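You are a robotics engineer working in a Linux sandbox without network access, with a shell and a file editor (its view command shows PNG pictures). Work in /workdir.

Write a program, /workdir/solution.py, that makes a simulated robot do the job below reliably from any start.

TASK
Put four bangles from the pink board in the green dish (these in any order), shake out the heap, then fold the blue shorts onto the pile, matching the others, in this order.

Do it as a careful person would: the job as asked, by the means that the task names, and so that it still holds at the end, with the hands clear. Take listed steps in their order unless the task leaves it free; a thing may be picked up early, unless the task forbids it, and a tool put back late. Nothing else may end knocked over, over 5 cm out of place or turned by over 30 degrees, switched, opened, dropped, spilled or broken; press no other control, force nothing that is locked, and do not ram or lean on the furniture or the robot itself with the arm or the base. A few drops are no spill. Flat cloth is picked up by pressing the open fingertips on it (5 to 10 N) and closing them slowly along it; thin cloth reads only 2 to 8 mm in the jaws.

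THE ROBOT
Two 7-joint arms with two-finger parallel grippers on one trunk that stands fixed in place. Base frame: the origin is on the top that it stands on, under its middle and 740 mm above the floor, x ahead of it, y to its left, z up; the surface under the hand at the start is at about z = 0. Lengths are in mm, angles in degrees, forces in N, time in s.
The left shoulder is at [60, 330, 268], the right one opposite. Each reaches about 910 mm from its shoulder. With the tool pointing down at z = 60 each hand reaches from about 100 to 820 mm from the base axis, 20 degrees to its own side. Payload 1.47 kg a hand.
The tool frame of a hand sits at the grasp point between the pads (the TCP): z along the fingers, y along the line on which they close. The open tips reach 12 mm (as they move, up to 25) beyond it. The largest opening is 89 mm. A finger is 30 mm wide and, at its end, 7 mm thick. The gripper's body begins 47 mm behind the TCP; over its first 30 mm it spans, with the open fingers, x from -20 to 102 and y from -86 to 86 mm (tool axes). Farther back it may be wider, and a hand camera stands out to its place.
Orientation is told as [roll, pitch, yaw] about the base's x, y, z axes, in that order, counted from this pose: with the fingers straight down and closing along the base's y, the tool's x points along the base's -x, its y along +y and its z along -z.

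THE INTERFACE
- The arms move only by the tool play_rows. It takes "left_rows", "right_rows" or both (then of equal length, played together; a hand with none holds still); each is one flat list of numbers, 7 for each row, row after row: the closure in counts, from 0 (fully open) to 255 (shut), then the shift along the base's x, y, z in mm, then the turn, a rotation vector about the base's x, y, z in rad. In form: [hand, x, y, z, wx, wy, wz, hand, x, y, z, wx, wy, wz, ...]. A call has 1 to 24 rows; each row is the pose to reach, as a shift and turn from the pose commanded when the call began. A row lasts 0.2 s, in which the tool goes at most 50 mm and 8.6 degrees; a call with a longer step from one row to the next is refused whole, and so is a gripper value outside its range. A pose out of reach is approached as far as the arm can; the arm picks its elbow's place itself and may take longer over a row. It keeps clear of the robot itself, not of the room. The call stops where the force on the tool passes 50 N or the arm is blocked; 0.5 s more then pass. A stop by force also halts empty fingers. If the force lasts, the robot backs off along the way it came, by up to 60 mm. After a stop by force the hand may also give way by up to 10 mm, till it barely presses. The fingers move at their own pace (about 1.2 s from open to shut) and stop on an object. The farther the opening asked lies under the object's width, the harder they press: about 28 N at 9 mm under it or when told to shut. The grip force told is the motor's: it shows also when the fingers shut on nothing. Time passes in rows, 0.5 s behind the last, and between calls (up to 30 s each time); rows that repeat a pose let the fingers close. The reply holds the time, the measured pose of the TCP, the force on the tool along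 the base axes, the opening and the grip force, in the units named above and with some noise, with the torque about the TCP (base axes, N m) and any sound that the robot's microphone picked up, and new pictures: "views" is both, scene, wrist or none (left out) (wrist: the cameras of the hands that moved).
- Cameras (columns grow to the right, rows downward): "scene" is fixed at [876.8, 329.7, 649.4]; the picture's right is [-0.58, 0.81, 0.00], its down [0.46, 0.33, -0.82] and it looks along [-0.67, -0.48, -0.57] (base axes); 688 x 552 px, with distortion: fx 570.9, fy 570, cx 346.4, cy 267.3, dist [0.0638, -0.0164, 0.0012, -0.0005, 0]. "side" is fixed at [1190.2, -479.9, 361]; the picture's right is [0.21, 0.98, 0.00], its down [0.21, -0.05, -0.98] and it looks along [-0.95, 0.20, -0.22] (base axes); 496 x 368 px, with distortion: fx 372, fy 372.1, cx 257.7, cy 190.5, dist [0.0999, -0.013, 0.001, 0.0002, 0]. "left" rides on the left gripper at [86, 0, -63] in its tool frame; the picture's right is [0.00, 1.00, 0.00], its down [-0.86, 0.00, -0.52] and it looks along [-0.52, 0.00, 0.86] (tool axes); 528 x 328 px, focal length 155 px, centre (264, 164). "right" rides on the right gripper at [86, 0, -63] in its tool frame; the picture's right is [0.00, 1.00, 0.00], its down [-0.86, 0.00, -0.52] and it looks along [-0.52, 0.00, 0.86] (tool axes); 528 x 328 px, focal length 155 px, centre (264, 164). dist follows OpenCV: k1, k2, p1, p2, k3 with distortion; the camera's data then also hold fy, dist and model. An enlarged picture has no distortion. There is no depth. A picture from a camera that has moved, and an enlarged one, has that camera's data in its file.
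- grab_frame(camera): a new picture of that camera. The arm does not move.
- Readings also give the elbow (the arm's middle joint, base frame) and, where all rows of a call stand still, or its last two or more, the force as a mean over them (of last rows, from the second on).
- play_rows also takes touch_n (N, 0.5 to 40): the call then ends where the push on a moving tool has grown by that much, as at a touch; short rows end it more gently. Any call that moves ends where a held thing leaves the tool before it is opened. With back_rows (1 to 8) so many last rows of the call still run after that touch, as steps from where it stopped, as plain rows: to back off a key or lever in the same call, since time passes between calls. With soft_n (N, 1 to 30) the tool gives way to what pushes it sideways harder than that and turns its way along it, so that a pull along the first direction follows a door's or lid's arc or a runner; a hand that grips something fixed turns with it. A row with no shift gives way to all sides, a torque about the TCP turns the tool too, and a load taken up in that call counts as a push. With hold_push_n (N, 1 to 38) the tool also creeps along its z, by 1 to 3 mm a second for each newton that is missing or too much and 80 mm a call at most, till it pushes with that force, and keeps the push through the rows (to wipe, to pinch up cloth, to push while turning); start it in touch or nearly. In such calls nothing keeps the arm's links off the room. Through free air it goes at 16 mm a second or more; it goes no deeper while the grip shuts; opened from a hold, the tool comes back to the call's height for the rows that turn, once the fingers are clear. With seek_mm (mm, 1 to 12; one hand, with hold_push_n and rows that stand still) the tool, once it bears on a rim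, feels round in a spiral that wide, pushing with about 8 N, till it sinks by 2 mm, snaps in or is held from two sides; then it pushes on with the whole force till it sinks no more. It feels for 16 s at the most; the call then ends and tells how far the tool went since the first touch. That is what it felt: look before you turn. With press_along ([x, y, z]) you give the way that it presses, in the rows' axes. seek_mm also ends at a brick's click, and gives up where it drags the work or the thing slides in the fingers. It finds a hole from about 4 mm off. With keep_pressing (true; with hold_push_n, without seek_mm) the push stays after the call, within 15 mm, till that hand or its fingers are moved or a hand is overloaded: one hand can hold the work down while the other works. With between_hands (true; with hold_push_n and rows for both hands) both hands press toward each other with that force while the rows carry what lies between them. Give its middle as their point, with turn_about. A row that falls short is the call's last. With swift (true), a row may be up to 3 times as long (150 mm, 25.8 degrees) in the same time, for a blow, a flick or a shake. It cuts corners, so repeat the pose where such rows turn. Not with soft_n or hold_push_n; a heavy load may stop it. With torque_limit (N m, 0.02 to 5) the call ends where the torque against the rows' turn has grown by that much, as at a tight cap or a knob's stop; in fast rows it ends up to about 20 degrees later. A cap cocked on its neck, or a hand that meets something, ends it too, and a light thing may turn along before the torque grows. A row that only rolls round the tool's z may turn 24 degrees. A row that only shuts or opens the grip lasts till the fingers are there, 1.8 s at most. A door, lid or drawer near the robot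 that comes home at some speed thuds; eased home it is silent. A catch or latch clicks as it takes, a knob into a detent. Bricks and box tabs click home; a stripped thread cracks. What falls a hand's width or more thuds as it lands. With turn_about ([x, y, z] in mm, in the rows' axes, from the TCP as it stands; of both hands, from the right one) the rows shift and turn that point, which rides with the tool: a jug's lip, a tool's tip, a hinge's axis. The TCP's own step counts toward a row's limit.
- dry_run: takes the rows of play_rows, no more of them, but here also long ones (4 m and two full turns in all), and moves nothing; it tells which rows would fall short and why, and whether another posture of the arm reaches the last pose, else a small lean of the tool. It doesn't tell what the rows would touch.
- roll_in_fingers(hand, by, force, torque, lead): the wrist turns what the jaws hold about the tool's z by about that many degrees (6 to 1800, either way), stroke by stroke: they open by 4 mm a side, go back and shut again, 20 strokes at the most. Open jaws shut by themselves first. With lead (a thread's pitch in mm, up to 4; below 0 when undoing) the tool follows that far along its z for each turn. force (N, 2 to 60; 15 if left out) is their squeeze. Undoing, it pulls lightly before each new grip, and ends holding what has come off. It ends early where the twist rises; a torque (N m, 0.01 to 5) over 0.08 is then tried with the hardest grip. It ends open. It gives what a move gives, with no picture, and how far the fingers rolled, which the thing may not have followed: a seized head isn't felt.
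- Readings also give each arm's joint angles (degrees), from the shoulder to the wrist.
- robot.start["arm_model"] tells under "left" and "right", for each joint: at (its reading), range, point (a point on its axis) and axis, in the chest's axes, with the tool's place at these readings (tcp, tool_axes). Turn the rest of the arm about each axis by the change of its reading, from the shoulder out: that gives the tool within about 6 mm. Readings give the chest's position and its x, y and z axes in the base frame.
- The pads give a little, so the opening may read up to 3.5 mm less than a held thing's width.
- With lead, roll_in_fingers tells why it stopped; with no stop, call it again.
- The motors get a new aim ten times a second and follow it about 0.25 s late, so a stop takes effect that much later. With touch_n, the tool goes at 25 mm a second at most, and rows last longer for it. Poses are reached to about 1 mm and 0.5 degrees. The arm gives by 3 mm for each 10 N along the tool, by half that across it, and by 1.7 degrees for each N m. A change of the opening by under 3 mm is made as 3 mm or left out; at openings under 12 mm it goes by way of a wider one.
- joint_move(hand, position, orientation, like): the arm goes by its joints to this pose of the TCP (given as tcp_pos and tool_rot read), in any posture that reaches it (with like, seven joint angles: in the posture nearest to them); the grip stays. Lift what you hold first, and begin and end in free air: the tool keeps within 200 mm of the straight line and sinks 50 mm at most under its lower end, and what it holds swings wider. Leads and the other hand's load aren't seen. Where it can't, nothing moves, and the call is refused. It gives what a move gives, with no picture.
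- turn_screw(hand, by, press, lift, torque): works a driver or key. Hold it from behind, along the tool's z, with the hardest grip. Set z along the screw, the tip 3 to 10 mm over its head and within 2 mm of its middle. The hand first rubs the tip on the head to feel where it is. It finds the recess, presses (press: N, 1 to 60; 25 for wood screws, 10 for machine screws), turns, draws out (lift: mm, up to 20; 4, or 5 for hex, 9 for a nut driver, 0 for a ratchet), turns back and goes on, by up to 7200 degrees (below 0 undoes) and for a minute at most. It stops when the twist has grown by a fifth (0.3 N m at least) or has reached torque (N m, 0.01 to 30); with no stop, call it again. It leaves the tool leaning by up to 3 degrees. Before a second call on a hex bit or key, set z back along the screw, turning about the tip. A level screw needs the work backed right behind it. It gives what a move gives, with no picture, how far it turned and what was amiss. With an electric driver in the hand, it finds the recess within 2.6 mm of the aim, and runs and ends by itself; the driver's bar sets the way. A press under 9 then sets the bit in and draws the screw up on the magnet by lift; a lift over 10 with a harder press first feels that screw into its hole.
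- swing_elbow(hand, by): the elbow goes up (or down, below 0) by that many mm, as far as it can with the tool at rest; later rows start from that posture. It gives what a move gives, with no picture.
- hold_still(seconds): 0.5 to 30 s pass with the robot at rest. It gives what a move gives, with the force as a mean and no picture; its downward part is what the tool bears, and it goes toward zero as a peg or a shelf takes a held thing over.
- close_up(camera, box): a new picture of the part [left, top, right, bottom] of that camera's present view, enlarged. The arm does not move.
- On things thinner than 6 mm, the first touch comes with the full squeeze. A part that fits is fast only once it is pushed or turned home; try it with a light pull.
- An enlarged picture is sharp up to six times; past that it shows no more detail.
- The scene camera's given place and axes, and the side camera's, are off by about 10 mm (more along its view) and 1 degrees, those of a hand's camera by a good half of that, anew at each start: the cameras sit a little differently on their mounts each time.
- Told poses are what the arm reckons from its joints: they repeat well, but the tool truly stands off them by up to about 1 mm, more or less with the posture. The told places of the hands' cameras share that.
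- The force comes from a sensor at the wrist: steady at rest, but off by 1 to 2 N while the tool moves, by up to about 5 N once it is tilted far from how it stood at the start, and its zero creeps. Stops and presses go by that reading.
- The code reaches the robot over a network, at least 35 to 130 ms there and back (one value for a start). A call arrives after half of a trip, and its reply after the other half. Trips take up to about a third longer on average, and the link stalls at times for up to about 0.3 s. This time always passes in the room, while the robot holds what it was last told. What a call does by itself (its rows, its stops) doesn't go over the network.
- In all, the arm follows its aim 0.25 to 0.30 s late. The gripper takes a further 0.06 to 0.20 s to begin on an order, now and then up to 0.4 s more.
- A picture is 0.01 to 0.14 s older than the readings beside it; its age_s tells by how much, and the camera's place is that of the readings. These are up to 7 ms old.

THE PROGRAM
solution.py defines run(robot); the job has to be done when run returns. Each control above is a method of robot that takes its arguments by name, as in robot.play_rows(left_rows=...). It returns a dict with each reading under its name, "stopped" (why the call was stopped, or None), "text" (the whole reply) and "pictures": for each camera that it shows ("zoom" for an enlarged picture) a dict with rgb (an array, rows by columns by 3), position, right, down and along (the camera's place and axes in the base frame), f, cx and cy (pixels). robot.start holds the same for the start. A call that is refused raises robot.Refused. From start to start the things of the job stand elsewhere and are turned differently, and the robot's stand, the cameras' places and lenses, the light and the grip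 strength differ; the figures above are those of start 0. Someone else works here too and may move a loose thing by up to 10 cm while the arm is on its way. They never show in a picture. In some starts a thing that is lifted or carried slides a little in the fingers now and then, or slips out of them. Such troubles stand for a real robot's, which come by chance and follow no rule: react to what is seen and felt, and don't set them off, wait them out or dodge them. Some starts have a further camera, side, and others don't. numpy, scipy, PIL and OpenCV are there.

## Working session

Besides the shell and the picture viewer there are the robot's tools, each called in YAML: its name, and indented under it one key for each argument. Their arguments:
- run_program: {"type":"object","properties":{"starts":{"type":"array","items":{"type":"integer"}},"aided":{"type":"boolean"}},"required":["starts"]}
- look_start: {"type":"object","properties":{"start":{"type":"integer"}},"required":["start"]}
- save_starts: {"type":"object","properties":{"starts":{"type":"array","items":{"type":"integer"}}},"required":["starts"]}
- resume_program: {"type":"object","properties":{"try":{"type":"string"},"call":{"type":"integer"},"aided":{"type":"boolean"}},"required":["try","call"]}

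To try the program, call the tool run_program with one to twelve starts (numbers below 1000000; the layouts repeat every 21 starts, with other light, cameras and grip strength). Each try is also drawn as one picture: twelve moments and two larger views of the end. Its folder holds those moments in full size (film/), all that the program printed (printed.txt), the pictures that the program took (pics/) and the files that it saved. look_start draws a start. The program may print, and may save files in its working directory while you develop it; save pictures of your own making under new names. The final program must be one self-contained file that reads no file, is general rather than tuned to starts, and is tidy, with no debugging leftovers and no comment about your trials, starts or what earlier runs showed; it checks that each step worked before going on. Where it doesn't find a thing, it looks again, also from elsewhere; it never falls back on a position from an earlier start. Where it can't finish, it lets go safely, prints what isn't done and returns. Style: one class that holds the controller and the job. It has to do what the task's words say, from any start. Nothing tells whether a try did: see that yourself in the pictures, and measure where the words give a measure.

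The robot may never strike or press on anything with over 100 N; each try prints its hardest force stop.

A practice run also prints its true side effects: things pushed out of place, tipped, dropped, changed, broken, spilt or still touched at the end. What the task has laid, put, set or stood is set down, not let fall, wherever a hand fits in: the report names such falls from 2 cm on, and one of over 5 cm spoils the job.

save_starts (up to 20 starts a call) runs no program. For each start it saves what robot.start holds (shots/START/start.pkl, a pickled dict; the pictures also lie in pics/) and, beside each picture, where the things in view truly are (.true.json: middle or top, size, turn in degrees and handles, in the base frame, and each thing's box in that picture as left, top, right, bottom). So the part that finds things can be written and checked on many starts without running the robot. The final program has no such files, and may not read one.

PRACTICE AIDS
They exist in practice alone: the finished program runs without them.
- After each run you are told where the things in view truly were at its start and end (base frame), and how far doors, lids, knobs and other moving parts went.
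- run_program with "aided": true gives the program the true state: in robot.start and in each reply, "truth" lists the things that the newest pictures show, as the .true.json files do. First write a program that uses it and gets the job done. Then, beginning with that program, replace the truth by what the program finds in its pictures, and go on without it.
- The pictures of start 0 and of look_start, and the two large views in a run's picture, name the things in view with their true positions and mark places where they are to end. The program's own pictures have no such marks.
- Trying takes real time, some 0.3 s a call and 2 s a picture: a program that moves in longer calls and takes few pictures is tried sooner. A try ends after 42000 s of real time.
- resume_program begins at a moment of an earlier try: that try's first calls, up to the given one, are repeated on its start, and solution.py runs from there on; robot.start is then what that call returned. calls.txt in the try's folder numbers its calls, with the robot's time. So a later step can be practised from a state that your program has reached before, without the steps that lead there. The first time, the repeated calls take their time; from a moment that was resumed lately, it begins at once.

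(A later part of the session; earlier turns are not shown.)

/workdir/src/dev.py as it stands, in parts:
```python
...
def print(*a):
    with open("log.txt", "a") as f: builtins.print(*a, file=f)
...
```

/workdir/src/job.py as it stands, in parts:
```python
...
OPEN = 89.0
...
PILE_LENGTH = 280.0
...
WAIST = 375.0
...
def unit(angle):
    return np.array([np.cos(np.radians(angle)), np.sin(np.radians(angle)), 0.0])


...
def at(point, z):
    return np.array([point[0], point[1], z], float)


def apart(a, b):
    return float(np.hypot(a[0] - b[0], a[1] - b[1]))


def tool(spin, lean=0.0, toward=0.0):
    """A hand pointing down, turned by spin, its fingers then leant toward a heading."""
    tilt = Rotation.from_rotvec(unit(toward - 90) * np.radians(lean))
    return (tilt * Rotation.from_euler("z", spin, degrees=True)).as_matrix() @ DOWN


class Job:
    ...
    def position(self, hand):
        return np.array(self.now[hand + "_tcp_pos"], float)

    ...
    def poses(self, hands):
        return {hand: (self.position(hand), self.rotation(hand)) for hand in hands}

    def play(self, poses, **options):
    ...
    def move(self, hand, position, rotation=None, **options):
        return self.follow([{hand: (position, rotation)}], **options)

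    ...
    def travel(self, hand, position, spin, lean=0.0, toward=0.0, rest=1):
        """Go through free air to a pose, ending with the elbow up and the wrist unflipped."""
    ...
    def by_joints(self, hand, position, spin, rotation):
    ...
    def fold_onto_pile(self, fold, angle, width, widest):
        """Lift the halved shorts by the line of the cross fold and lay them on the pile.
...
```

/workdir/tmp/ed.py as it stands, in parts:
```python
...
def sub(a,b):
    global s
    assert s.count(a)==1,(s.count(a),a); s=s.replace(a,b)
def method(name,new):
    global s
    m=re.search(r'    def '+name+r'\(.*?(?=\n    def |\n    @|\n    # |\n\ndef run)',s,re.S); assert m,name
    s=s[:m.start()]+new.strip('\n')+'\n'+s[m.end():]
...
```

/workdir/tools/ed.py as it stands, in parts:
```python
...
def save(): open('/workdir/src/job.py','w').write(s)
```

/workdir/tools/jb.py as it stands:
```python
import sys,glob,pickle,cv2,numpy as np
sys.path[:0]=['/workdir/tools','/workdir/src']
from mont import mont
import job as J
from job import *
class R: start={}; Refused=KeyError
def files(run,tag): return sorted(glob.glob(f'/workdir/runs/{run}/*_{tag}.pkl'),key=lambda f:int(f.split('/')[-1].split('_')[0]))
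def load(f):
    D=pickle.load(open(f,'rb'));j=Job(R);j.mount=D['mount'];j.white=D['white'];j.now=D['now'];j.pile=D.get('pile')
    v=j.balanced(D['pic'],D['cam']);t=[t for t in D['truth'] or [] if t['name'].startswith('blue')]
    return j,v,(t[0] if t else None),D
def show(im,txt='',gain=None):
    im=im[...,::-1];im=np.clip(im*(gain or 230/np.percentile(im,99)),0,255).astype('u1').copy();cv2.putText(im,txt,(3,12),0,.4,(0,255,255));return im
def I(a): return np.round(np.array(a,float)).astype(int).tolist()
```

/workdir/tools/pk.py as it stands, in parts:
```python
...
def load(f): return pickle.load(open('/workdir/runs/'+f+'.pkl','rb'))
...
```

```bash
cd /workdir; sed -n 820,1200p src/job.py; echo ------; cat src/x.py
```

```text
                return self.slide(spot, heading(spot - foot) + 150, spot + (0, -90, 0))

    def inner_spots(self, outline):
        """Places a little inside the outline of the shorts which the right hand can reach."""
        middle = outline.mean(axis=0)
        spots = [point + inset * unit(heading(middle - point)) for point in outline[::10] for inset in (32, 70)]
        return [spot for spot in spots if self.within_reach(spot) and self.depth(spot, outline) > 20]

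    def take_back(self, outline):
        """Pinch the waistband's end where it was last laid; give its handedness, or 0 if it is not there."""
        (place, angle, handed), self.laid_end = self.laid_end, None
        inward = unit(angle + handed * 90)
        tips = [tip for tip in outline[self.corners(outline, 10, 130)[0]] if apart(tip, place) < 60]
        if not tips:
            return 0
        spot = min(tips, key=lambda tip: tip @ inward) + 22 * unit(angle) + (16 + 4 * handed) * inward
        lean = np.clip((240 - apart(spot, SHOULDER["right"])) / 2.5, 0, 25)
        self.travel("right", at(spot, 200), 180 + angle, lean, 180 + angle)
        self.pinch({"right": (spot, tool(180 + angle, lean, 180 + angle))}, BITE, 30, inward=6 * inward)
        return handed

    def pick_tip(self, outline):
        """Pinch the tip farthest from where the shorts were let go: what hung lowest is a corner."""
        middle = outline.mean(axis=0)
        away = middle if self.let_go is None else self.let_go
        grips = []
        for index in self.corners(outline, 18, 155)[0]:
            around = np.roll(outline, -index, axis=0)
            inward = unit(heading(around[np.arange(-45, 46)].mean(axis=0) - around[0]))
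            spot = around[0] + 26 * inward
            if self.within_reach(spot) and self.depth(spot, outline) > 10:
                grips.append((spot, inward))
        spot, inward = max(grips, key=lambda grip: apart(grip[0], away), default=(middle, unit(0)))
        spin = wrap(heading(inward), heading(spot[:2] - SHOULDER["right"]) + 165, 180)
        self.travel("right", at(spot, 220), spin)
        self.pinch({"right": (spot, tool(spin))}, BITE, 40, inward=8 * inward)

    def lift(self, middle):
        """Draw the shorts straight up from where they lie, so that they come to hang uncurled."""
        bearing = heading(middle[:2] - SHOULDER["right"])
        above = at(SHOULDER["right"], 620 + self.ground(middle))
        above += np.clip(apart(middle, above), 350, 430) * unit(bearing)
        self.shift("right", 125 * UP + 30 * unit(heading(middle - self.position("right"))))
        spin = np.clip(self.spin("right"), bearing + 10, bearing + 350)
        self.move("right", above, tool(spin, 25, bearing), step=40, rest=3)
        if bearing > 10:
            spin -= bearing
            self.move("right", at(HANGER, 690), tool(spin, 25, 0), step=40, rest=2)
            self.by_joints("right", at(HANGER, 690), spin, tool(spin, 25, 0))
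        self.require_hold("right")

    def hang(self, spin):
        """Bring the hanging shorts in front of the left hand, and turn them to spin."""
        self.follow(self.turning_way("right", HANGER, spin, 25, 0), step=40)
        self.now = self.robot.hold_still(seconds=2.5)
        self.require_hold("right")

    def look_for_free_corner(self):
        self.opening["left"] = OPEN
        views = []
        for place, lean, toward in (((560, -245, 220), 100, -100), ((480, -180, 220), 100, -100),
                                    ((380, -170, 220), 100, -90)):
            self.move("left", place, tool(toward + 180, lean, toward), rest=1)
            views.append(self.view("left"))
        return self.find_free_corner(views)

    def take_free_corner(self, handed):
        """Sight the waistband's other end from the side, turn it toward the left hand and take it."""
        untried = [150 + handed * turn for turn in (-45, 10, 65, -100)]
        spin = untried.pop(0)
        for _ in range(8):
            self.hang(spin)
            corner = self.look_for_free_corner()
            if corner is None:
                if not untried:
                    break
                spin = untried.pop(0)
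                continue
            top = self.position("right")
            outward = wrap(heading(corner - top), 158)
            if abs(outward - 158) > 26:
                spin = np.clip(wrap(spin + 158 - outward, 180), 40, 325)
                continue
            self.hang(max(spin + 110 - outward, 0))
            corner = at(top + apart(corner, top) * unit(110), corner[2])
            ahead = unit(-78)
            self.follow([{"left": (corner + s * ahead + z * UP, tool(102, 108, -78))}
                         for s, z in ((-75, -30), (10, -30), (10, 15))], step=30, rest=1)
            self.shut(["left"])
            if self.holds("left"):
                return
            self.jaws(["left"], OPEN)
            self.shift("left", -120 * ahead)
        raise RuntimeError("the waistband's other end was not caught")

    def stretch_and_shake(self):
        """Draw the waistband taut between the hands and shake the shorts out."""
        if self.spin("right") < 30:
            self.hang(45)
        self.follow([{"left": ((420, -280, 530), tool(90, 50, -90)),
                      "right": ((420, -566, 530), tool(180, 30, -30))}], step=40)
        while self.force("right")[1] - self.force("left")[1] < 5:
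            self.require_hold(*HANDS)
            if self.span() > WAIST + 30:
                raise RuntimeError("the hands do not hold the waistband's ends")
            self.shift("right", np.array([0, -12, 0]))
        if self.span() < WAIST - 88:
            raise RuntimeError("the hands do not hold the waistband's ends")
        poses = self.poses(HANDS)
        self.play([{hand: (p + [x, 0, z], r) for hand, (p, r) in poses.items()}
                   for x, z in ((35, 0), (-35, -35)) * 3 + ((0, 0), (0, 0))], swift=True)
        self.require_hold(*HANDS)

    def span(self):
        return float(np.linalg.norm(self.position("left") - self.position("right")))

    def lay_open(self):
        """Hang the shorts beyond the table's edge and draw them over it, waist first, past the dish."""
        angle = np.clip((self.dish[0][1] - 50) / 7, -7, -2)
        span = self.span() - 4
        end = np.array([188.0, -488.0, 0.0])

        def line(ahead, z, turned, left, right):
            middle = at(end + ahead * unit(angle) + span / 2 * unit(angle + 90), z)
            across = span / 2 * unit(turned + 90)
            return {"left": (middle + across, tool(*left)), "right": (middle - across, tool(*right))}

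        out = (110, 65, -50), (180, 35, -20)
        self.follow([line(462, 500, 0, *out)], step=40, rest=2)
        self.require_hold(*HANDS)
        last = line(0, 42, angle, (90, 18, -70), (180 + angle, 15, 165))
        if self.clearance(last["left"][0], []) < 45:
            last["left"][0][2] += PILE_TOP
        self.follow([line(482, 200, 0, *out), line(255, 130, angle, (100, 38, -65), (185, 10, 0)), last],
                    step=40)
        self.require_hold(*HANDS)
        self.laid_end = end + (-25, -15, 0), angle, 1
        self.jaws(HANDS, 50.0)
        self.follow([{"left": (self.position("left") + [10, 45, 130], None),
                      "right": (self.position("right") + [50, -20, 150], None)}])
        self.stand_by()

    def stand_by(self):
        self.opening["left"] = OPEN
        self.travel("left", (350, 130, 280), 150, rest=0)

    def park(self):
        """Put the left hand out of the way, in the posture from which its elbow stays clear."""
        place = (330, 330, 380)
        self.opening["left"] = OPEN
        if apart(self.position("left"), place) > 20:
            self.travel("left", place, 60, rest=0)
        if abs(self.now["left_joint angles"][2]) > 10:
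            self.by_joints("left", place, 60, tool(60))

    def halve(self, waist, angle, shape):
        """Lift the shorts by the waistband's middle and both legs' inner seams, and lay them halved."""
        level, middle, gap = self.between_legs(shape, min(RISE + 115, TABLE_FRONT - 24 - waist[0]))
        legs = waist + level * unit(angle) + middle * unit(angle + 90)
        right, left = self.sides(shape, 40)
        band = (waist + max(30, 228 - waist[0]) * unit(angle)
                + np.clip((left - right) / 2 + 5, 0, 25) * unit(angle + 90))
        rotation = tool(180 + angle)
        self.opening.update(left=70.0, right=88.0)
        self.travel("right", at(legs, 130), 180 + angle, rest=0)
        self.close_gap(legs, rotation, gap)
        self.shift("right", 80 * UP)
        self.by_joints("right", (330, -660, 250), 180, rotation)
        self.move("left", at(band + [30, 120, 0], 130), rotation)
        self.pinch({"left": (band, rotation)}, 70.0)
        self.move("left", at(band, 40), tool(180 + angle, 24, angle - 90), step=20)
        self.move("right", at(legs, 130))
        self.pinch({"right": (legs, rotation)}, 88.0)
        length = apart(band, legs)

        def ridge(y, z, turned, left, right):
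            point = np.array([232.0, y, z])
            return {"left": (point, tool(180 + turned, left, turned - 90)),
                    "right": (point + length * unit(turned), tool(180 + turned, right, turned + 90))}

        self.follow([ridge(band[1] + 30, 180, angle, 25, 0), ridge(-170, 370, 0, 20, 0)], step=30, rest=2)
        self.require_hold(*HANDS)
        self.follow([ridge(-90, 310, 0, 15, 0), ridge(-215, 165, -3, 20, 15), ridge(-355, 62, -6, 30, 40)],
                    step=25)
        self.require_hold(*HANDS)
        self.jaws(HANDS, 30.0)
        self.follow([{"left": (self.position("left") + [0, 35, 45], None),
                      "right": (self.position("right") + [0, -50, 40], None)},
                     {"left": (self.position("left") + [30, 200, 120], None),
                      "right": (self.position("right") + [0, -60, 200], None)}], step=30)
        self.stand_by()

    def close_gap(self, point, rotation, gap):
        """Draw the two legs together with a stroke of the right hand's fingers."""
        self.touch("right", point, rotation)
        self.jaws(["right"], max(80 - gap, 16), hold_push_n=6, press_along=[0, 0, -1])
        self.jaws(["right"], self.opening["right"] + 4)
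        self.move("right", at(point, 70))
        self.opening["right"] = 88.0

    def slide_aside(self):
        """Slide the halved shorts off the board, on which a pinch misses layers; measure them there."""
        goal = np.array([440.0, -528.0, 0.0])
        for _ in range(3):
            fold, angle, *widths = self.look_halved()
            if apart(fold, goal) < 35:
                return fold, angle, *widths
            self.slide(fold - 25 * unit(angle) + 28 * unit(angle + 90), 90 + angle, goal + [-25, 28, 0], -angle)
        raise RuntimeError("the halved shorts do not slide")

    def fold_onto_pile(self, fold, angle, width, widest):
        """Lift the halved shorts by the line of the cross fold and lay them on the pile.

        The line is skewed a little, so that the legs fan out to the pile's width. The waistband
        comes down behind the pile and is drawn onto it, which smooths its corners.
        """
        inset, skew = 25.0, -np.clip((310 - widest) / 6.2, 1.5, 6.5)
        short = 23 - 4.5 * skew
        start = fold - short * unit(angle) + inset * unit(angle + 90)
        angle += skew
        spots = {"left": start + (width - inset - 48) * unit(angle + 90), "right": start}
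        turns = {"left": tool(90 + angle, 22, angle - 90), "right": tool(90 + angle)}
        self.opening.update(left=85.0, right=85.0)
        self.travel("right", at(start, 160), 90 + angle, rest=0)
        self.move("left", at(spots["left"], 130), turns["left"])
        self.pinch({hand: (spot, turns[hand]) for hand, spot in spots.items()}, 85.0,
                   least=7.0, inward=9 * unit(angle - 90))
        span = self.span() - 3

        def line(point, z, turned, lean):
            leant = tool(90 + turned, lean, 180 + turned)
            return {"left": (at(point + span * unit(turned + 90), z), leant), "right": (at(point, z), leant)}

        self.follow([line(start + [-30, 60, 0], 130, angle, 0), line((350, -300, 0), 355, angle, 0)], step=35)
        self.require_hold(*HANDS)
        corner, angle = self.pile
        ahead, turned = unit(angle), angle + skew
        front = corner + (inset + 16 + max(276 - widest, 0) / 2) * unit(angle + 90) - (short - 10) * ahead
        rear = front - min(PILE_LENGTH - 10 - short, front[0] - 100) * ahead
        room = next(s for s in range(0, 200, 5) if apart(rear + s * ahead, SHOULDER["right"]) > 152)
        rear, askew = rear + room * ahead, turned + np.degrees(room / span)
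        self.follow([line(rear + 110 * ahead, 360, turned, 25)], step=35)
        self.follow([line(rear, 340, askew, 50)], step=20, rest=5)
        self.require_hold(*HANDS)
        self.follow([line(rear, 278, askew, 50), line(front - 68 * ahead, 105, turned, 55),
                     line(front, 70, turned, 55)], step=25, rest=1)
        self.laid_end = corner + (10 - PILE_LENGTH) * ahead + WAIST / 2 * unit(angle + 90), angle, -1
        self.jaws(HANDS, 36.0)
        self.follow([{hand: (self.position(hand) + s * ahead + z * UP, None) for hand in HANDS}
                     for s, z in ((55, 25), (60, 140))], step=20)
        self.park()

    def look_at_pile(self):
        corner, angle = self.pile or (np.array([380.0, -130.0, 0.0]), 0.0)
        return self.overlook(corner - 120 * unit(angle) + 140 * unit(angle + 90), 380, size=620)

    def put_down(self):
        """Lay out on the table what a hand still holds up of the shorts, and let go."""
        raised = [hand for hand in HANDS if self.holds(hand) and self.position(hand)[2] > 110]
        for hand in HANDS:
            if hand not in raised[-1:]:
                self.jaws([hand], 50.0)
                self.move(hand, at(self.position(hand), max(self.position(hand)[2], 200)))
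        if raised == ["left"]:
            self.travel("right", (380, -720, 300), 150)
            self.follow([{"left": (place, tool(90, lean, -90))} for place, lean in
                         (((480, -300, 560), 60), ((540, -400, 420), 55), ((300, -330, 90), 35))], step=40)
        else:
            self.park()
        if "right" in raised:
            self.move("right", at(self.position("right"), max(self.position("right")[2], 450)), step=40)
            self.travel("right", (540, -340, 690), 150, 35, 0, rest=5)
            self.follow([{"right": (place, tool(*turn))} for place, turn in (
                ((400, -490, 380), (135, 18, -20)), ((190, -620, 120), (115,)), ((-20, -745, 45), (95,)))],
                step=40)
        for hand in raised[-1:]:
            self.let_go = self.position(hand)
            self.jaws([hand], 50.0)
            self.shift(hand, 150 * UP)
        self.park()

    def pick_up(self):
        """Lift the shorts by an end of the waistband, laying them out anew till one shows."""
        while self.now["time"] < PATIENCE:
            for look in range(2):
                view, outline = self.find_shorts()
                middle = (outline.min(axis=0) + outline.max(axis=0)) / 2
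                if self.misses >= 3:
                    break
                handed = (self.laid_end and self.take_back(outline)) or self.pick_corner(view, outline)
                if handed:
                    self.let_go, self.misses = None, self.misses + 1
                    self.lift(middle)
                    return handed
                if look == 0:
                    self.draw_out(view, outline)
            self.laid_end, self.misses = None, 0
            self.pick_tip(outline)
            self.lift(middle)
            self.put_down()
        raise RuntimeError("no end of the waistband shows")

    def look_open(self):
        lying = self.measure_open(self.overlook((390, -340), 420, size=800))
        if lying is None:
            raise RuntimeError("the shorts do not lie open")
        return lying

    def look_halved(self):
        halved = self.measure_halved(self.overlook((390, -370), 380, size=640))
        if halved is None:
            raise RuntimeError("the halves do not lie together")
        return halved

    def fold_once(self):
        self.take_free_corner(self.pick_up())
        self.stretch_and_shake()
        self.lay_open()
        lying = self.look_open()
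        self.laid_end, self.misses = None, 0
        self.halve(*lying)
        halved = self.slide_aside()
        self.locate_pile([self.look_at_pile()])
        self.fold_onto_pile(*halved)
        edges = self.measure_folded(self.look_at_pile())
        if edges is None or edges.max() > 22 or np.abs([*edges, edges[:2].sum(), edges[2:].sum()]).max() > 28:
            raise RuntimeError("the fold does not match the pile")

    def fold_shorts(self):
        if self.pile is None:
            self.locate_pile([self.look_at_pile()])
        if self.pile is None:
            raise RuntimeError("the pile is not in sight")
        for attempt in range(ATTEMPTS):
            try:
                if attempt:
                    self.put_down()
                return self.fold_once()
            except self.troubles as trouble:
                print("with the shorts:", trouble)
            if self.now["time"] > PATIENCE:
                break
        raise RuntimeError("no attempt at the shorts came out right")

    # The whole job

    def release(self, hand):
        """Lower what a hand holds until it rests, let go and rise."""
        if self.holds(hand):
            self.move(hand, at(self.position(hand), 30), step=10, touch_n=3)
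        self.jaws([hand], 30.0)
        self.move(hand, at(self.position(hand), max(self.position(hand)[2], 140)))

    def give_up(self):
        """Lay down whatever is held and leave both hands open and clear."""
        laying = [self.put_down] if len(self.stored) >= BANGLES else []
        for step in laying + [partial(self.release, hand) for hand in HANDS]:
            try:
                step()
            except self.troubles as trouble:
                print("while letting go:", trouble)

    def run(self):
        undone = ["putting the bangles in the dish", "folding the shorts onto the pile"]
        try:
            self.view("left")
            self.park()
            for step in (self.store_bangles, self.fold_shorts):
                step()
                undone.pop(0)
        except self.troubles as trouble:
            self.give_up()
            print(f"Not done: {' and '.join(undone)} ({trouble}).")
        else:
            print("The bangles are in the dish and the shorts lie folded on the pile.")


def run(robot):
    Job(robot).run()
------

import os, glob, json
class Exp(Dev):
    pass
    def recall(s, run):
        """State of an earlier try from its last picture; variant from the queue."""
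        fs = sorted(glob.glob("/workdir/runs/%s/*.pkl" % run), key=os.path.getmtime)
        D = pickle.load(open(fs[-1], "rb")); s.mount = D["mount"]; s.white = D["white"]; s.pile = D["pile"]
        t = [t for t in json.load(open(glob.glob("/workdir/shots/%d/pics/*scene*.true.json" % (s.start % 21))[0]))["things"] if t["name"].startswith("green")][0]
        s.dish = (at(t["centre"], 30), wrap(t["yaw"], 0, 90))
        for h in HANDS: s.opening[h] = 0.0 if s.now[h + "_grasp_force"] > 2 else s.gap(h)
    def snap(s, *cams):
        for c in cams: s.robot.grab_frame(camera=c)
    def zoom(s, p, size=260, cam="scene"):
        if not hasattr(s, "fixed"): s.fixed = {}
        c = s.fixed.get(cam) or s.fixed.setdefault(cam, s.robot.grab_frame(camera=cam)["pictures"][cam])
        q = np.array([c[k] for k in ("right", "down", "along")]) @ (np.array(p, float) - c["position"]); m = q[:2] / q[2] * c["f"] + [c["cx"], c["cy"]]; h = c["f"] * size / 2 / q[2]
        H, W = c["rgb"].shape[:2]; m = np.clip(m, 20, [W - 20, H - 20])
        old, s.robot.tag = s.robot.tag, "zoom"; s.robot.close_up(camera=cam, box=I([*np.maximum(m - h, 0), *np.minimum(m + h, [W, H])])); s.robot.tag = old
    def close_gap(s, p, r, gap):
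        print("  gap", gap, I(p)); super().close_gap(p, r, gap)
    def run(s):
        here = os.getcwd().split("/")[-1]; s.n = int(here[:3]); s.start = int(here.split("start")[1])
        s.view("left"); s.park()
        if s.start in (3, 5, 12):
            s.store_bangles()
        else:
            s.survey(True)
        try:
            if s.start in (3, 5, 12):
                try: s.fold_once()
                finally: s.pat()
            elif s.start in (11, 13):
                s.take_free_corner(s.pick_up()); s.stretch_and_shake(); s.lay_open(); s.halve(*s.look_open())
            else:
                s.pick_up()
                if s.start % 4 == 2: s.hang(105)
                s.jaws(["right"], 50.0); s.say("DROPPED")
        except s.troubles as t: print("with the shorts:", t)
        while s.now["time"] < 500:
            try:
                s.put_down(); s.toss()
            except s.troubles as t: print("with the shorts:", t)
        s.put_down()
    def pat(s):
        corner, angle = s.pile
        for k, (across, opening, push) in enumerate(((165, 30.0, 8), (160, 0.0, 20))):
            p = corner - 245 * unit(angle) + across * unit(angle + 90)
            s.opening["right"] = opening
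            s.travel("right", at(p, 170), 180 + angle); s.move("right", at(p, 120), rest=1)
            s.move("right", at(p, 50), step=10, touch_n=3)
            s.play([s.poses(["right"])] * 8, hold_push_n=push, press_along=[0, 0, -1]); s.say("  pressed", ["right"])
            s.move("right", at(p, 170), step=20)
            s.measure_folded(s.look_at_pile()); s.zoom(at(p, 60), 330)
    def toss(s):
        view, outline = s.find_shorts()
        C = np.array(s.T("blue")[0]["own_corners"]); label = lambda p: "HHWW"[int(np.argmin([apart(p, x) for x in C]))] + str(int(min(apart(p, x) for x in C)))
        tips = outline[s.corners(outline, 18, 140)[0]]
        print("LOOK", [label(p) for p in tips], "let go", s.let_go is not None and I(s.let_go))
        whole = s.balanced(s.robot.r.grab_frame(camera="right")["pictures"]["right"], "right")
        s.robot.tag = "corner"
        for p in tips[:9]:
            half = whole["focal"] * 95 / np.linalg.norm(p - whole["origin"]); lim = np.array([528, 328]); m = np.clip(s.pixels(whole, at(p, 8)), 20, lim - 20)
            s.robot.close_up(camera="right", box=I([*np.maximum(m - half, 0), *np.minimum(m + half, lim)]))
        s.robot.tag = ""
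        s.pick_tip(outline); s.lift((outline.min(axis=0) + outline.max(axis=0)) / 2)
```

```bash
cd /workdir; for d in runs/066_* runs/067_* runs/065_* runs/068_*; do a=$(find $d -type f -printf '%T@\n' | sort -n | head -1); b=$(find $d -type f -printf '%T@\n' | sort -n | tail -1); echo $d $(date -d @$a +%H:%M:%S) $(date -d @$b +%H:%M:%S) $(wc -l < $d/calls.txt); done; ls runs/066_start57; tail -5 runs/066_start57/calls.txt
```

```text
runs/066_start20 00:00:00 08:48:57 218
runs/066_start57 00:00:00 08:40:32 197
runs/066_start58 00:00:00 08:50:00 245
runs/066_start59 00:00:00 08:43:02 195
runs/066_start60 00:00:00 08:45:43 203
runs/066_start61 00:00:00 08:42:40 201
runs/066_start63 00:00:00 08:46:47 245
runs/066_start64 00:00:00 11:57:52 1560
runs/066_start65 00:00:00 11:46:35 1565
runs/066_start66 00:00:00 08:46:36 211
runs/066_start67 00:00:00 08:41:09 220
runs/066_start68 00:00:00 08:49:14 236
runs/067_start65 00:00:00 21:53:05 164
runs/065_start9 00:00:00 07:53:08 230
runs/068_start0 00:00:00 00:11:35 359
runs/068_start1 00:00:00 00:12:56 331
runs/068_start10 00:00:00 00:24:13 346
runs/068_start11 00:00:00 00:21:53 303
runs/068_start12 00:00:00 00:02:21 357
runs/068_start13 00:00:00 00:21:44 311
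runs/068_start2 00:00:00 00:08:35 305
runs/068_start3 00:00:00 00:02:00 340
runs/068_start4 00:00:00 00:15:44 314
runs/068_start5 00:00:00 23:50:35 342
runs/068_start6 00:00:00 00:13:45 321
runs/068_start8 00:00:00 00:25:49 321
calls.txt
film
film.png
pics
printed.txt
solution.py
193 307.2 s joint_move
194 309.7 s joint_move
195 310.7 s play_rows
196 310.8 s grab_frame
197 310.9 s close_up
```

```bash
cd /workdir; cat tools/ed.py; cat tools/cl.py; cat tmp/c4.py; python3 - <<'E'
import json,glob,numpy as np
for k in range(21):
    f=glob.glob(f"shots/{k}/pics/*scene*.true.json")
    if not f: continue
    T=json.load(open(f[0]))["things"]
    if k==0: print([ (t["name"], list(t.keys())) for t in T if "cream" in t["name"] or "pile" in t["name"] or "white" in t["name"]])
    for t in T:
        if "short" in t["name"] and "blue" not in t["name"]:
            print(k,t["name"],[round(v) for v in t["centre"]],t.get("yaw"))
            break
E
for s in 3 5 12; do grep -n -A2 "pressed" runs/068_start$s/log.txt | head -4; done
```

```text
import re
s=open('/workdir/src/job.py').read()
def sub(a,b):
    global s
    assert s.count(a)==1,(s.count(a),a); s=s.replace(a,b)
def method(name,new):
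    global s
    m=re.search(r'    def '+name+r'\(.*?(?=\n    def |\n    @|\n    # |\n\ndef run)',s,re.S); assert m,name
    s=s[:m.start()]+(new.strip('\n')+'\n' if new else '')+s[m.end()+(0 if new else 1):]
def save(): open('/workdir/src/job.py','w').write(s)
import sys,glob,json,os
sys.path[:0]=['/workdir/tools']
from jb import *
def pics(run):
    fs=sorted(glob.glob(f'/workdir/runs/{run}/pics/*.png'),key=lambda f:int(os.path.basename(f).split('_')[0]))
    return [(int(os.path.basename(f).split('_')[0]),os.path.basename(f).split('_')[1][:-4],f) for f in fs]
def pic(f):
    P=json.load(open(f[:-4]+'.json'));P['rgb']=cv2.imread(f)[...,::-1].copy();return P
def job(run):
    j=Job(R);L=[p for p in pics(run) if p[0]>0]
    j.balanced(pic([p for p in L if p[1]=='left'][0][2]),'left')
    V=[j.balanced(pic(p[2]),'right') for p in [p for p in L if p[1]=='right'][:3]]
    j.calibrate(V);j.locate_pile(V);return j,L
import sys;sys.path[:0]=['/workdir/tools']
from cl import *
out=[];Rn=sys.argv[1]
for s in sys.argv[2:]:
    j,L=job(f'{Rn}_start{s}')
    Z=[p for p in L if p[1]=='zoom']
    j.locate_pile([j.balanced(pic(Z[-2][2]),'right')])
    v=j.balanced(pic(Z[-1][2]),'right');e=j.measure_folded(v)
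    print(s,'front/rear/right/left',I(e),'size',I([e[:2].sum(),e[2:].sum()]))
    c,a=j.pile;m=c-140*unit(a)+160*unit(a+90)
    im,first=j.plan(v,m,190,55);im=show(im,str(s))
    q=np.array([c,c-280*unit(a),c-280*unit(a)+319*unit(a+90),c+319*unit(a+90)])[:,:2]-first
    cv2.polylines(im,[q.round().astype(np.int32)],True,(0,0,255),1)
    out.append(cv2.resize(im,(300,300),interpolation=cv2.INTER_AREA))
mont(out,'tmp/a.png',5)
[('folded cream shorts', ['name', 'centre', 'size', 'yaw', 'tilt', 'foot_top_z', 'box'])]
0 folded cream shorts [245, 32, 34] 88.0
1 folded cream shorts [232, 80, 34] 90.0
2 folded cream shorts [249, -86, 34] 92.0
3 folded cream shorts [241, 52, 34] 88.0
4 folded cream shorts [232, 79, 34] 95.0
5 folded cream shorts [240, 92, 34] 92.0
6 folded cream shorts [245, 77, 34] 94.0
7 folded cream shorts [240, 70, 34] 89.0
8 folded cream shorts [232, -22, 34] 98.0
9 folded cream shorts [232, 58, 34] 96.0
10 folded cream shorts [258, 44, 34] 90.0
11 folded cream shorts [229, -47, 34] 95.0
12 folded cream shorts [254, -65, 34] 90.0
13 folded cream shorts [232, 36, 34] 98.0
14 folded cream shorts [230, -41, 34] 87.0
15 folded cream shorts [239, -47, 34] 92.0
16 folded cream shorts [236, 80, 34] 95.0
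17 folded cream shorts [243, 6, 34] 93.0
18 folded cream shorts [259, -59, 34] 91.0
19 folded cream shorts [248, 26, 34] 91.0
69:  pressed #206 t=344 | r p[135, 67, 77] f[0, 0, 8] g30.4/1 q[80, 3, -1, 142, 0, 35, 82]
70-  folded [-3, 6, -5, -6] pile [373, -109, 38] -2.4
71-   end own [[175, 204, 63], [201, 177, 45], [134, 102, 70], [101, 73, 67]] neck [120, -74, 69] open 0.29 top 88.0 box [[378, 151, 70], [177, 208, 49], [115, -88, 58], [344, -94, 66]]
72:  pressed #217 t=356 | r p[135, 63, 75] f[-3, -5, 20] g0.0/22 q[78, 2, 2, 143, -1, 35, 82]
81:  pressed #219 t=376 | r p[130, 96, 78] f[2, -1, 9] g30.4/1 q[71, 7, 10, 136, -2, 37, 81]
82-  folded [3, -14, -2, -7] pile [381, -61, 38] 2.3
83-   end own [[147, 242, 54], [182, 231, 45], [126, 124, 87], [116, 111, 54]] neck [121, -44, 66] open 0.29 top 87.0 box [[370, 212, 64], [150, 245, 42], [118, -47, 58], [339, -58, 67]]
84:  pressed #230 t=388 | r p[131, 91, 75] f[-1, -7, 20] g0.0/20 q[69, 7, 12, 137, -3, 36, 80]
80:  pressed #222 t=370 | r p[147, -50, 75] f[0, 0, 8] g30.0/1 q[30, -24, 48, 162, 29, 38, 52]
81-  joint_move right [34, -40, 37, 156, 26, 61, 51] -> [75, -41, -2, 128, -15, 88, 73] None
82-  folded [3, 0, -3, -7] pile [390, -220, 38] -0.8
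--
```

```bash
cd /workdir; cp src/job.py src/job_068.py; python3 - <<'E'
import sys; sys.path.insert(0,'tools')
import ed
ed.method('park','''
    def park(self):
        """Put the left hand out of the way, in the posture from which its elbow stays clear."""
        place = (330, 330, 380)
        self.opening["left"] = OPEN
        for _ in range(2):
            if abs(self.now["left_joint angles"][2]) > 10:
                self.by_joints("left", place, 60, tool(60))
            if apart(self.position("left"), place) > 20:
                self.travel("left", place, 60, rest=0)
''')
ed.sub('''    def look_at_pile(self):''','''    def smooth_waistband(self):
        """Press down the waistband's free end, which may stand up after the fold."""
        corner, angle = self.pile
        spot = corner + (35 - PILE_LENGTH) * unit(angle) + (WAIST / 2 - 22) * unit(angle + 90)
        self.opening["right"] = 30.0
        self.travel("right", at(spot, 170), 180 + angle)
        self.move("right", at(spot, 120), rest=1)
        self.move("right", at(spot, 50), step=10, touch_n=3)
        self.play([self.poses(["right"])] * 8, hold_push_n=8, press_along=[0, 0, -1])
        self.move("right", at(spot, 170), step=20)

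    def look_at_pile(self):''')
ed.sub('''        self.fold_onto_pile(*halved)
''','''        self.fold_onto_pile(*halved)
        self.smooth_waistband()
''')
ed.save()
E
grep -h -B3 -A1 "joint_move left" runs/068_start{3,5,12}/log.txt | cut -c1-170 | head -70; grep -n "fold_onto\|park" runs/068_start3/log.txt | cut -c1-200| head
```

```text
take_free_corner #118 t=162 | l p[390, -343, 306] f[0, -2, -1] g12.1/16 q[43, 34, 19, 102, 155, 62, -172] | r p[420, -419, 630] f[0, 0, -3] g4.4/26 q[-76, -22, 31, 71, 30
stretch_and_shake #124 t=172 | l p[419, -282, 529] f[1, -5, -3] g9.9/26 q[47, 24, 7, 56, 29, 60, -43] | r p[420, -612, 531] f[0, 4, 0] g4.0/27 q[-56, -20, 11, 98, 12, 73,
  opening #126 t=179 | l p[200, -160, 44] f[1, -3, 0] g6.4/18 q[98, 20, -20, 135, 24, 8, -33] | r p[188, -490, 42] f[1, 3, 0] g4.0/27 q[-70, -22, 29, 171, 5, 42, -45]
  joint_move left [107, -8, -35, 140, -11, 28, -10] -> [35, -25, -1, 132, 0, 72, 5] None
lay_open #130 t=187 | l p[350, 129, 279] f[0, 0, 0] g88.4/0 q[35, -24, 0, 132, -1, 73, 5] | r p[238, -510, 191] f[0, 1, 0] g49.9/0 q[-66, -33, 24, 149, 5, 74, -47]
--
  shut #151 t=229 | l p[230, -324, 30] f[1, 1, 6] g5.3/27 q[55, 60, 35, 67, -34, 62, 98]
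  shut #157 t=249 | r p[566, -290, 30] f[0, 0, 7] g6.4/15 q[-18, 27, 22, 120, -17, 36, 10]
  opening #159 t=259 | l p[232, -355, 63] f[2, 0, 0] g5.3/27 q[43, 51, 36, 93, -35, 19, 86] | r p[569, -390, 63] f[0, 1, 0] g4.8/27 q[-45, 33, 27, 110, 30, 55, -35]
  joint_move left [-24, 25, 88, 134, -20, 21, 69] -> [35, -25, 0, 132, 0, 72, 5] None
halve #163 t=267 | l p[350, 130, 279] f[0, 0, 0] g88.9/0 q[35, -24, 0, 132, 0, 73, 5] | r p[569, -450, 263] f[0, 1, 0] g29.9/0 q[-50, 21, 26, 92, 28, 84, -25]
--
  joint_move right [46, -34, -67, 140, -36, 60, 100] -> [-33, -13, 8, 142, 2, 50, 70] None
  shut #189 t=311 | l p[426, -296, 34] f[1, -1, 7] g12.8/23 q[47, 54, 14, 77, 6, 33, -48] | r p[403, -491, 34] f[1, 1, 8] g12.8/21 q[-32, 6, 7, 148, -1, 25, 73]
  opening #193 t=323 | l p[364, 125, 69] f[-1, -1, 2] g10.3/24 q[33, 38, -11, 99, 19, 99, -82] | r p[340, -67, 70] f[0, 3, 1] g9.9/27 q[-7, 42, 38, 107, 8, 84, 127]
  joint_move left [28, -42, -17, 125, -11, 95, -105] -> [1, -39, -1, 125, -1, 93, -120] None
fold_onto_pile #197 t=331 | l p[330, 330, 380] f[0, 0, 0] g88.9/0 q[1, -39, -1, 125, -1, 93, -120] | r p[400, -70, 210] f[1, 2, -1] g36.1/0 q[-8, 38, 41, 86, 11, 107, 133
--
  joint_move left [22, -40, -13, 125, -9, 94, -108] -> [2, -39, -1, 125, -1, 94, -119] None
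  joint_move right [-73, -24, 45, 123, 17, 75, 144] -> [26, -40, 0, 142, -12, 70, 59] None
--
take_free_corner #135 t=208 | l p[392, -349, 309] f[0, 0, 0] g3.9/10 q[41, 35, 22, 100, 155, 60, -173] | r p[420, -420, 630] f[0, 0, -3] g6.6/16 q[-74, -22, 30, 71, 29, 1
stretch_and_shake #140 t=217 | l p[419, -282, 529] f[0, -4, -2] g3.9/10 q[46, 24, 10, 57, 28, 60, -43] | r p[420, -600, 530] f[0, 3, -1] g6.6/16 q[-53, -21, 10, 99, 10, 7
  opening #142 t=224 | l p[199, -173, 43] f[0, -2, 0] g4.3/10 q[96, 21, -18, 133, 19, 9, -28] | r p[187, -490, 42] f[2, 2, 0] g6.6/16 q[-69, -22, 29, 171, 5, 41, -46]
  joint_move left [103, -5, -30, 138, -7, 28, -12] -> [35, -25, -1, 132, 0, 72, 5] None
lay_open #146 t=231 | l p[350, 130, 280] f[0, 0, 0] g88.9/0 q[35, -24, 0, 132, -1, 73, 5] | r p[237, -509, 192] f[1, 0, 0] g49.5/0 q[-67, -34, 25, 149, 6, 74, -48]
--
  shut #164 t=268 | l p[229, -327, 29] f[1, 0, 7] g7.0/14 q[54, 61, 36, 66, -36, 63, 93]
  shut #170 t=282 | r p[575, -332, 28] f[0, -1, 8] g4.7/28 q[-20, 28, 20, 118, -15, 37, 9]
  opening #172 t=291 | l p[232, -355, 61] f[0, 1, 0] g6.6/12 q[41, 52, 38, 92, -39, 20, 89] | r p[575, -391, 62] f[0, 2, 0] g4.7/28 q[-44, 34, 26, 109, 30, 55, -35]
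  joint_move left [-24, 26, 88, 134, -25, 21, 73] -> [35, -25, 0, 132, 0, 72, 5] None
halve #176 t=299 | l p[351, 130, 280] f[0, 0, 0] g88.5/0 q[35, -24, 0, 132, 0, 73, 5] | r p[575, -451, 263] f[1, 1, 0] g29.6/0 q[-50, 22, 25, 91, 29, 84, -25]
--
  joint_move right [33, -23, -57, 141, -23, 55, 96] -> [-36, -13, 10, 142, 2, 50, 76] None
  shut #202 t=343 | l p[444, -311, 34] f[1, -2, 7] g14.8/24 q[47, 61, 14, 63, 6, 42, -55] | r p[399, -495, 30] f[-1, 1, 8] g12.1/17 q[-35, 6, 9, 148, -2, 26, 79]
  opening #206 t=356 | l p[352, 165, 70] f[-1, -3, 2] g9.8/26 q[31, 34, -14, 108, 19, 96, -85] | r p[345, -21, 72] f[0, 2, 6] g8.2/26 q[-1, 48, 40, 97, 6, 88, 131]
  joint_move left [28, -42, -17, 125, -11, 95, -106] -> [2, -39, -1, 126, -1, 93, -119] None
fold_onto_pile #210 t=364 | l p[330, 330, 380] f[0, 0, 0] g88.9/0 q[2, -39, -1, 126, -1, 93, -119] | r p[404, -20, 210] f[1, 0, 0] g35.9/0 q[1, 46, 42, 75, 9, 110, 136]
--
  joint_move left [33, -4, 22, 98, 2, 86, -126] -> [2, -39, -1, 126, 0, 94, -119] None
  joint_move right [-35, 36, 49, 81, -27, 75, -164] -> [26, -40, 0, 142, -13, 70, 59] None
--
  shut #166 t=265 | l p[230, -316, 30] f[1, 0, 7] g9.5/23 q[56, 57, 30, 70, -29, 60, 90]
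  shut #172 t=278 | r p[578, -314, 28] f[0, 0, 7] g10.6/24 q[-18, 28, 20, 117, -16, 37, 13]
  opening #174 t=286 | l p[232, -355, 63] f[1, 1, 0] g6.8/16 q[45, 50, 34, 94, -30, 18, 84] | r p[578, -391, 62] f[0, 1, 0] g4.9/28 q[-45, 34, 28, 109, 30, 54, -35]
  joint_move left [-23, 22, 87, 135, -13, 20, 64] -> [34, -25, 0, 132, 0, 72, 4] None
halve #178 t=294 | l p[351, 130, 280] f[0, 0, 0] g88.9/0 q[34, -24, 1, 132, 0, 73, 4] | r p[578, -451, 262] f[0, 0, 0] g30.0/0 q[-50, 22, 26, 91, 28, 84, -25]
--
  joint_move right [74, -41, -2, 129, -15, 88, 73] -> [-29, -10, 3, 140, 1, 50, 70] None
  shut #204 t=337 | l p[433, -307, 35] f[1, 0, 7] g12.9/19 q[46, 57, 16, 72, 4, 36, -47] | r p[409, -500, 32] f[2, 2, 8] g11.8/20 q[-28, 8, 2, 146, 0, 26, 71]
  opening #208 t=348 | l p[375, 12, 71] f[-2, -2, 4] g8.4/28 q[33, 48, -2, 82, 24, 102, -68] | r p[365, -179, 70] f[-3, 2, 2] g9.1/25 q[-8, 36, 26, 108, 5, 91, 112]
  joint_move left [23, -41, -14, 126, -9, 94, -109] -> [2, -39, -1, 125, -1, 94, -119] None
fold_onto_pile #212 t=356 | l p[330, 330, 380] f[0, 0, 0] g88.9/0 q[2, -39, -1, 125, -1, 94, -119] | r p[425, -180, 211] f[0, 0, 0] g36.5/0 q[-8, 34, 27, 85, 7, 115, 116]
64:fold_onto_pile #197 t=331 | l p[330, 330, 380] f[0, 0, 0] g88.9/0 q[1, -39, -1, 125, -1, 93, -120] | r p[400, -70, 210] f[1, 2, -1] g36.1/0 q[-8, 38, 41, 86, 11, 107, 133]
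```

```bash
cd /workdir; python3 - <<'E'
import sys; sys.path.insert(0,'tools')
import ed
ed.method('park','''
    def park(self):
        """Put the left hand out of the way, by its joints, so that its elbow does not swing out."""
        place = (330, 330, 380)
        self.opening["left"] = OPEN
        if apart(self.position("left"), place) > 20 or abs(self.now["left_joint angles"][2]) > 10:
            self.by_joints("left", place, 60, tool(60))
            self.travel("left", place, 60, rest=0)
''')
ed.sub("PATIENCE = 2400.0","PATIENCE = 1500.0")
ed.save()
E
cp src/job.py src/job_069.py; cp src/job.py solution.py; python3 -c "import solution"; python3 -m pyflakes solution.py 2>&1 | head
```

```text
python3.13: No module named pyflakes
```

run_program:
  starts: [69,70]

```text
start 69: the program ran to its end; ended at 322 s after 207 calls; force stops 0; side effects: none; picture: runs/069_start69/film.png
truly, at the start (base frame, mm): bangle middle [564.0, 55.0, 15.0], turned 175.0 degrees; keep dish top [479.0, 171.0, 10.0], turned 93.0 degrees; bangle middle [533.0, -50.0, 15.0], turned -87.0 degrees; bangle middle [414.0, -273.0, 9.0], turned -2.0 degrees; bangle middle [438.0, 31.0, 15.0], turned -87.0 degrees; blue denim shorts middle [98.0, -720.0, 33.0], its own corners (two of the hem, then the upper outer ends) [[54.0, -805.0, 1.0], [156.0, -746.0, 1.0], [137.0, -682.0, 3.0], [-40.0, -708.0, 6.0]], the middle of its top edge [97.0, -615.0, 1.0], 24% lying open; folded cream shorts middle [245.0, 77.0, 34.0], turned 94.0 degrees; pink board middle [331.0, 74.0, 3.0], turned 93.0 degrees; folded black shorts middle [254.0, 83.0, 15.0], turned 91.0 degrees; green dish middle [479.0, 171.0, 19.0], turned 93.0 degrees
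truly, at the end (base frame, mm): bangle middle [510.0, 204.0, 19.0], turned 175.0 degrees; keep dish top [479.0, 171.0, 10.0], turned 93.0 degrees; bangle middle [447.0, 202.0, 19.0], turned -83.0 degrees; bangle middle [514.0, 143.0, 19.0], turned -87.0 degrees; bangle middle [450.0, 139.0, 19.0], turned 3.0 degrees; blue denim shorts middle [250.0, 63.0, 57.0], its own corners (two of the hem, then the upper outer ends) [[150.0, 218.0, 51.0], [202.0, 186.0, 45.0], [131.0, 108.0, 78.0], [112.0, 92.0, 53.0]], the middle of its top edge [131.0, -69.0, 65.0], 29% lying open; folded cream shorts middle [245.0, 77.0, 34.0], turned 94.0 degrees; folded black shorts middle [254.0, 83.0, 15.0], turned 91.0 degrees; yellow small plug middle [341.0, 395.0, 6.0], turned 90.0 degrees; yellow wide plug middle [340.0, 455.0, 6.0], turned 90.0 degrees; pink board middle [331.0, 74.0, 3.0], turned 93.0 degrees; yellow lead middle [459.0, 425.0, 2.0]; white small plug middle [339.0, 509.0, 6.0], turned 90.0 degrees; green dish middle [479.0, 171.0, 19.0], turned 93.0 degrees; white wide plug middle [340.0, 569.0, 6.0], turned 90.0 degrees
The bangles are in the dish and the shorts lie folded on the pile.

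start 70: the program ran to its end; ended at 335 s after 208 calls; force stops 0; side effects: none; picture: runs/069_start70/film.png
truly, at the start (base frame, mm): bangle middle [428.0, -74.0, 15.0], turned -92.0 degrees; keep dish top [480.0, 144.0, 10.0], turned 88.0 degrees; bangle middle [536.0, -79.0, 15.0], turned 91.0 degrees; bangle middle [427.0, 8.0, 15.0], turned -92.0 degrees; bangle middle [526.0, 16.0, 15.0], turned -70.0 degrees; blue denim shorts middle [166.0, -776.0, 30.0], its own corners (two of the hem, then the upper outer ends) [[79.0, -813.0, 2.0], [196.0, -830.0, -5.0], [221.0, -770.0, 3.0], [67.0, -679.0, 6.0]], the middle of its top edge [232.0, -693.0, 1.0], 24% lying open; green dish middle [480.0, 144.0, 19.0], turned 88.0 degrees; pink board middle [325.0, 60.0, 3.0], turned 88.0 degrees; folded cream shorts middle [240.0, 70.0, 34.0], turned 89.0 degrees; folded black shorts middle [249.0, 70.0, 15.0], turned 87.0 degrees
truly, at the end (base frame, mm): bangle middle [516.0, 174.0, 19.0], turned -71.0 degrees; keep dish top [480.0, 144.0, 10.0], turned 88.0 degrees; bangle middle [453.0, 177.0, 19.0], turned -105.0 degrees; bangle middle [512.0, 112.0, 19.0], turned -49.0 degrees; bangle middle [450.0, 114.0, 19.0], turned 88.0 degrees; blue denim shorts middle [252.0, 50.0, 57.0], its own corners (two of the hem, then the upper outer ends) [[171.0, 194.0, 59.0], [206.0, 220.0, 52.0], [133.0, 114.0, 74.0], [102.0, 76.0, 48.0]], the middle of its top edge [119.0, -62.0, 73.0], 29% lying open; folded cream shorts middle [240.0, 70.0, 34.0], turned 89.0 degrees; folded black shorts middle [249.0, 70.0, 15.0], turned 87.0 degrees; yellow small plug middle [341.0, 395.0, 6.0], turned 90.0 degrees; yellow wide plug middle [340.0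, 455.0, 6.0], turned 90.0 degrees; pink board middle [325.0, 60.0, 3.0], turned 88.0 degrees; yellow lead middle [459.0, 425.0, 2.0]; white small plug middle [339.0, 509.0, 6.0], turned 90.0 degrees; green dish middle [480.0, 144.0, 19.0], turned 88.0 degrees; white wide plug middle [340.0, 569.0, 6.0], turned 90.0 degrees
The bangles are in the dish and the shorts lie folded on the pile.
```

```bash
cd /workdir; cmp solution.py src/job_069.py && echo clean; for d in runs/069_*; do b=$(find $d -type f -printf '%T@\n' | sort -n | tail -1); echo $d $(date -d @$b +%H:%M:%S); done; sed -i 's/Z\[-2\]/Z[-2]/' tmp/c4.py; python3 tmp/c4.py 069 69 70
```

```text
clean
runs/069_start69 00:52:37
runs/069_start70 00:54:03
69 front/rear/right/left [2, -5, 1, -7] size [-2, -5]
70 front/rear/right/left [9, 4, -5, -6] size [13, -11]
```

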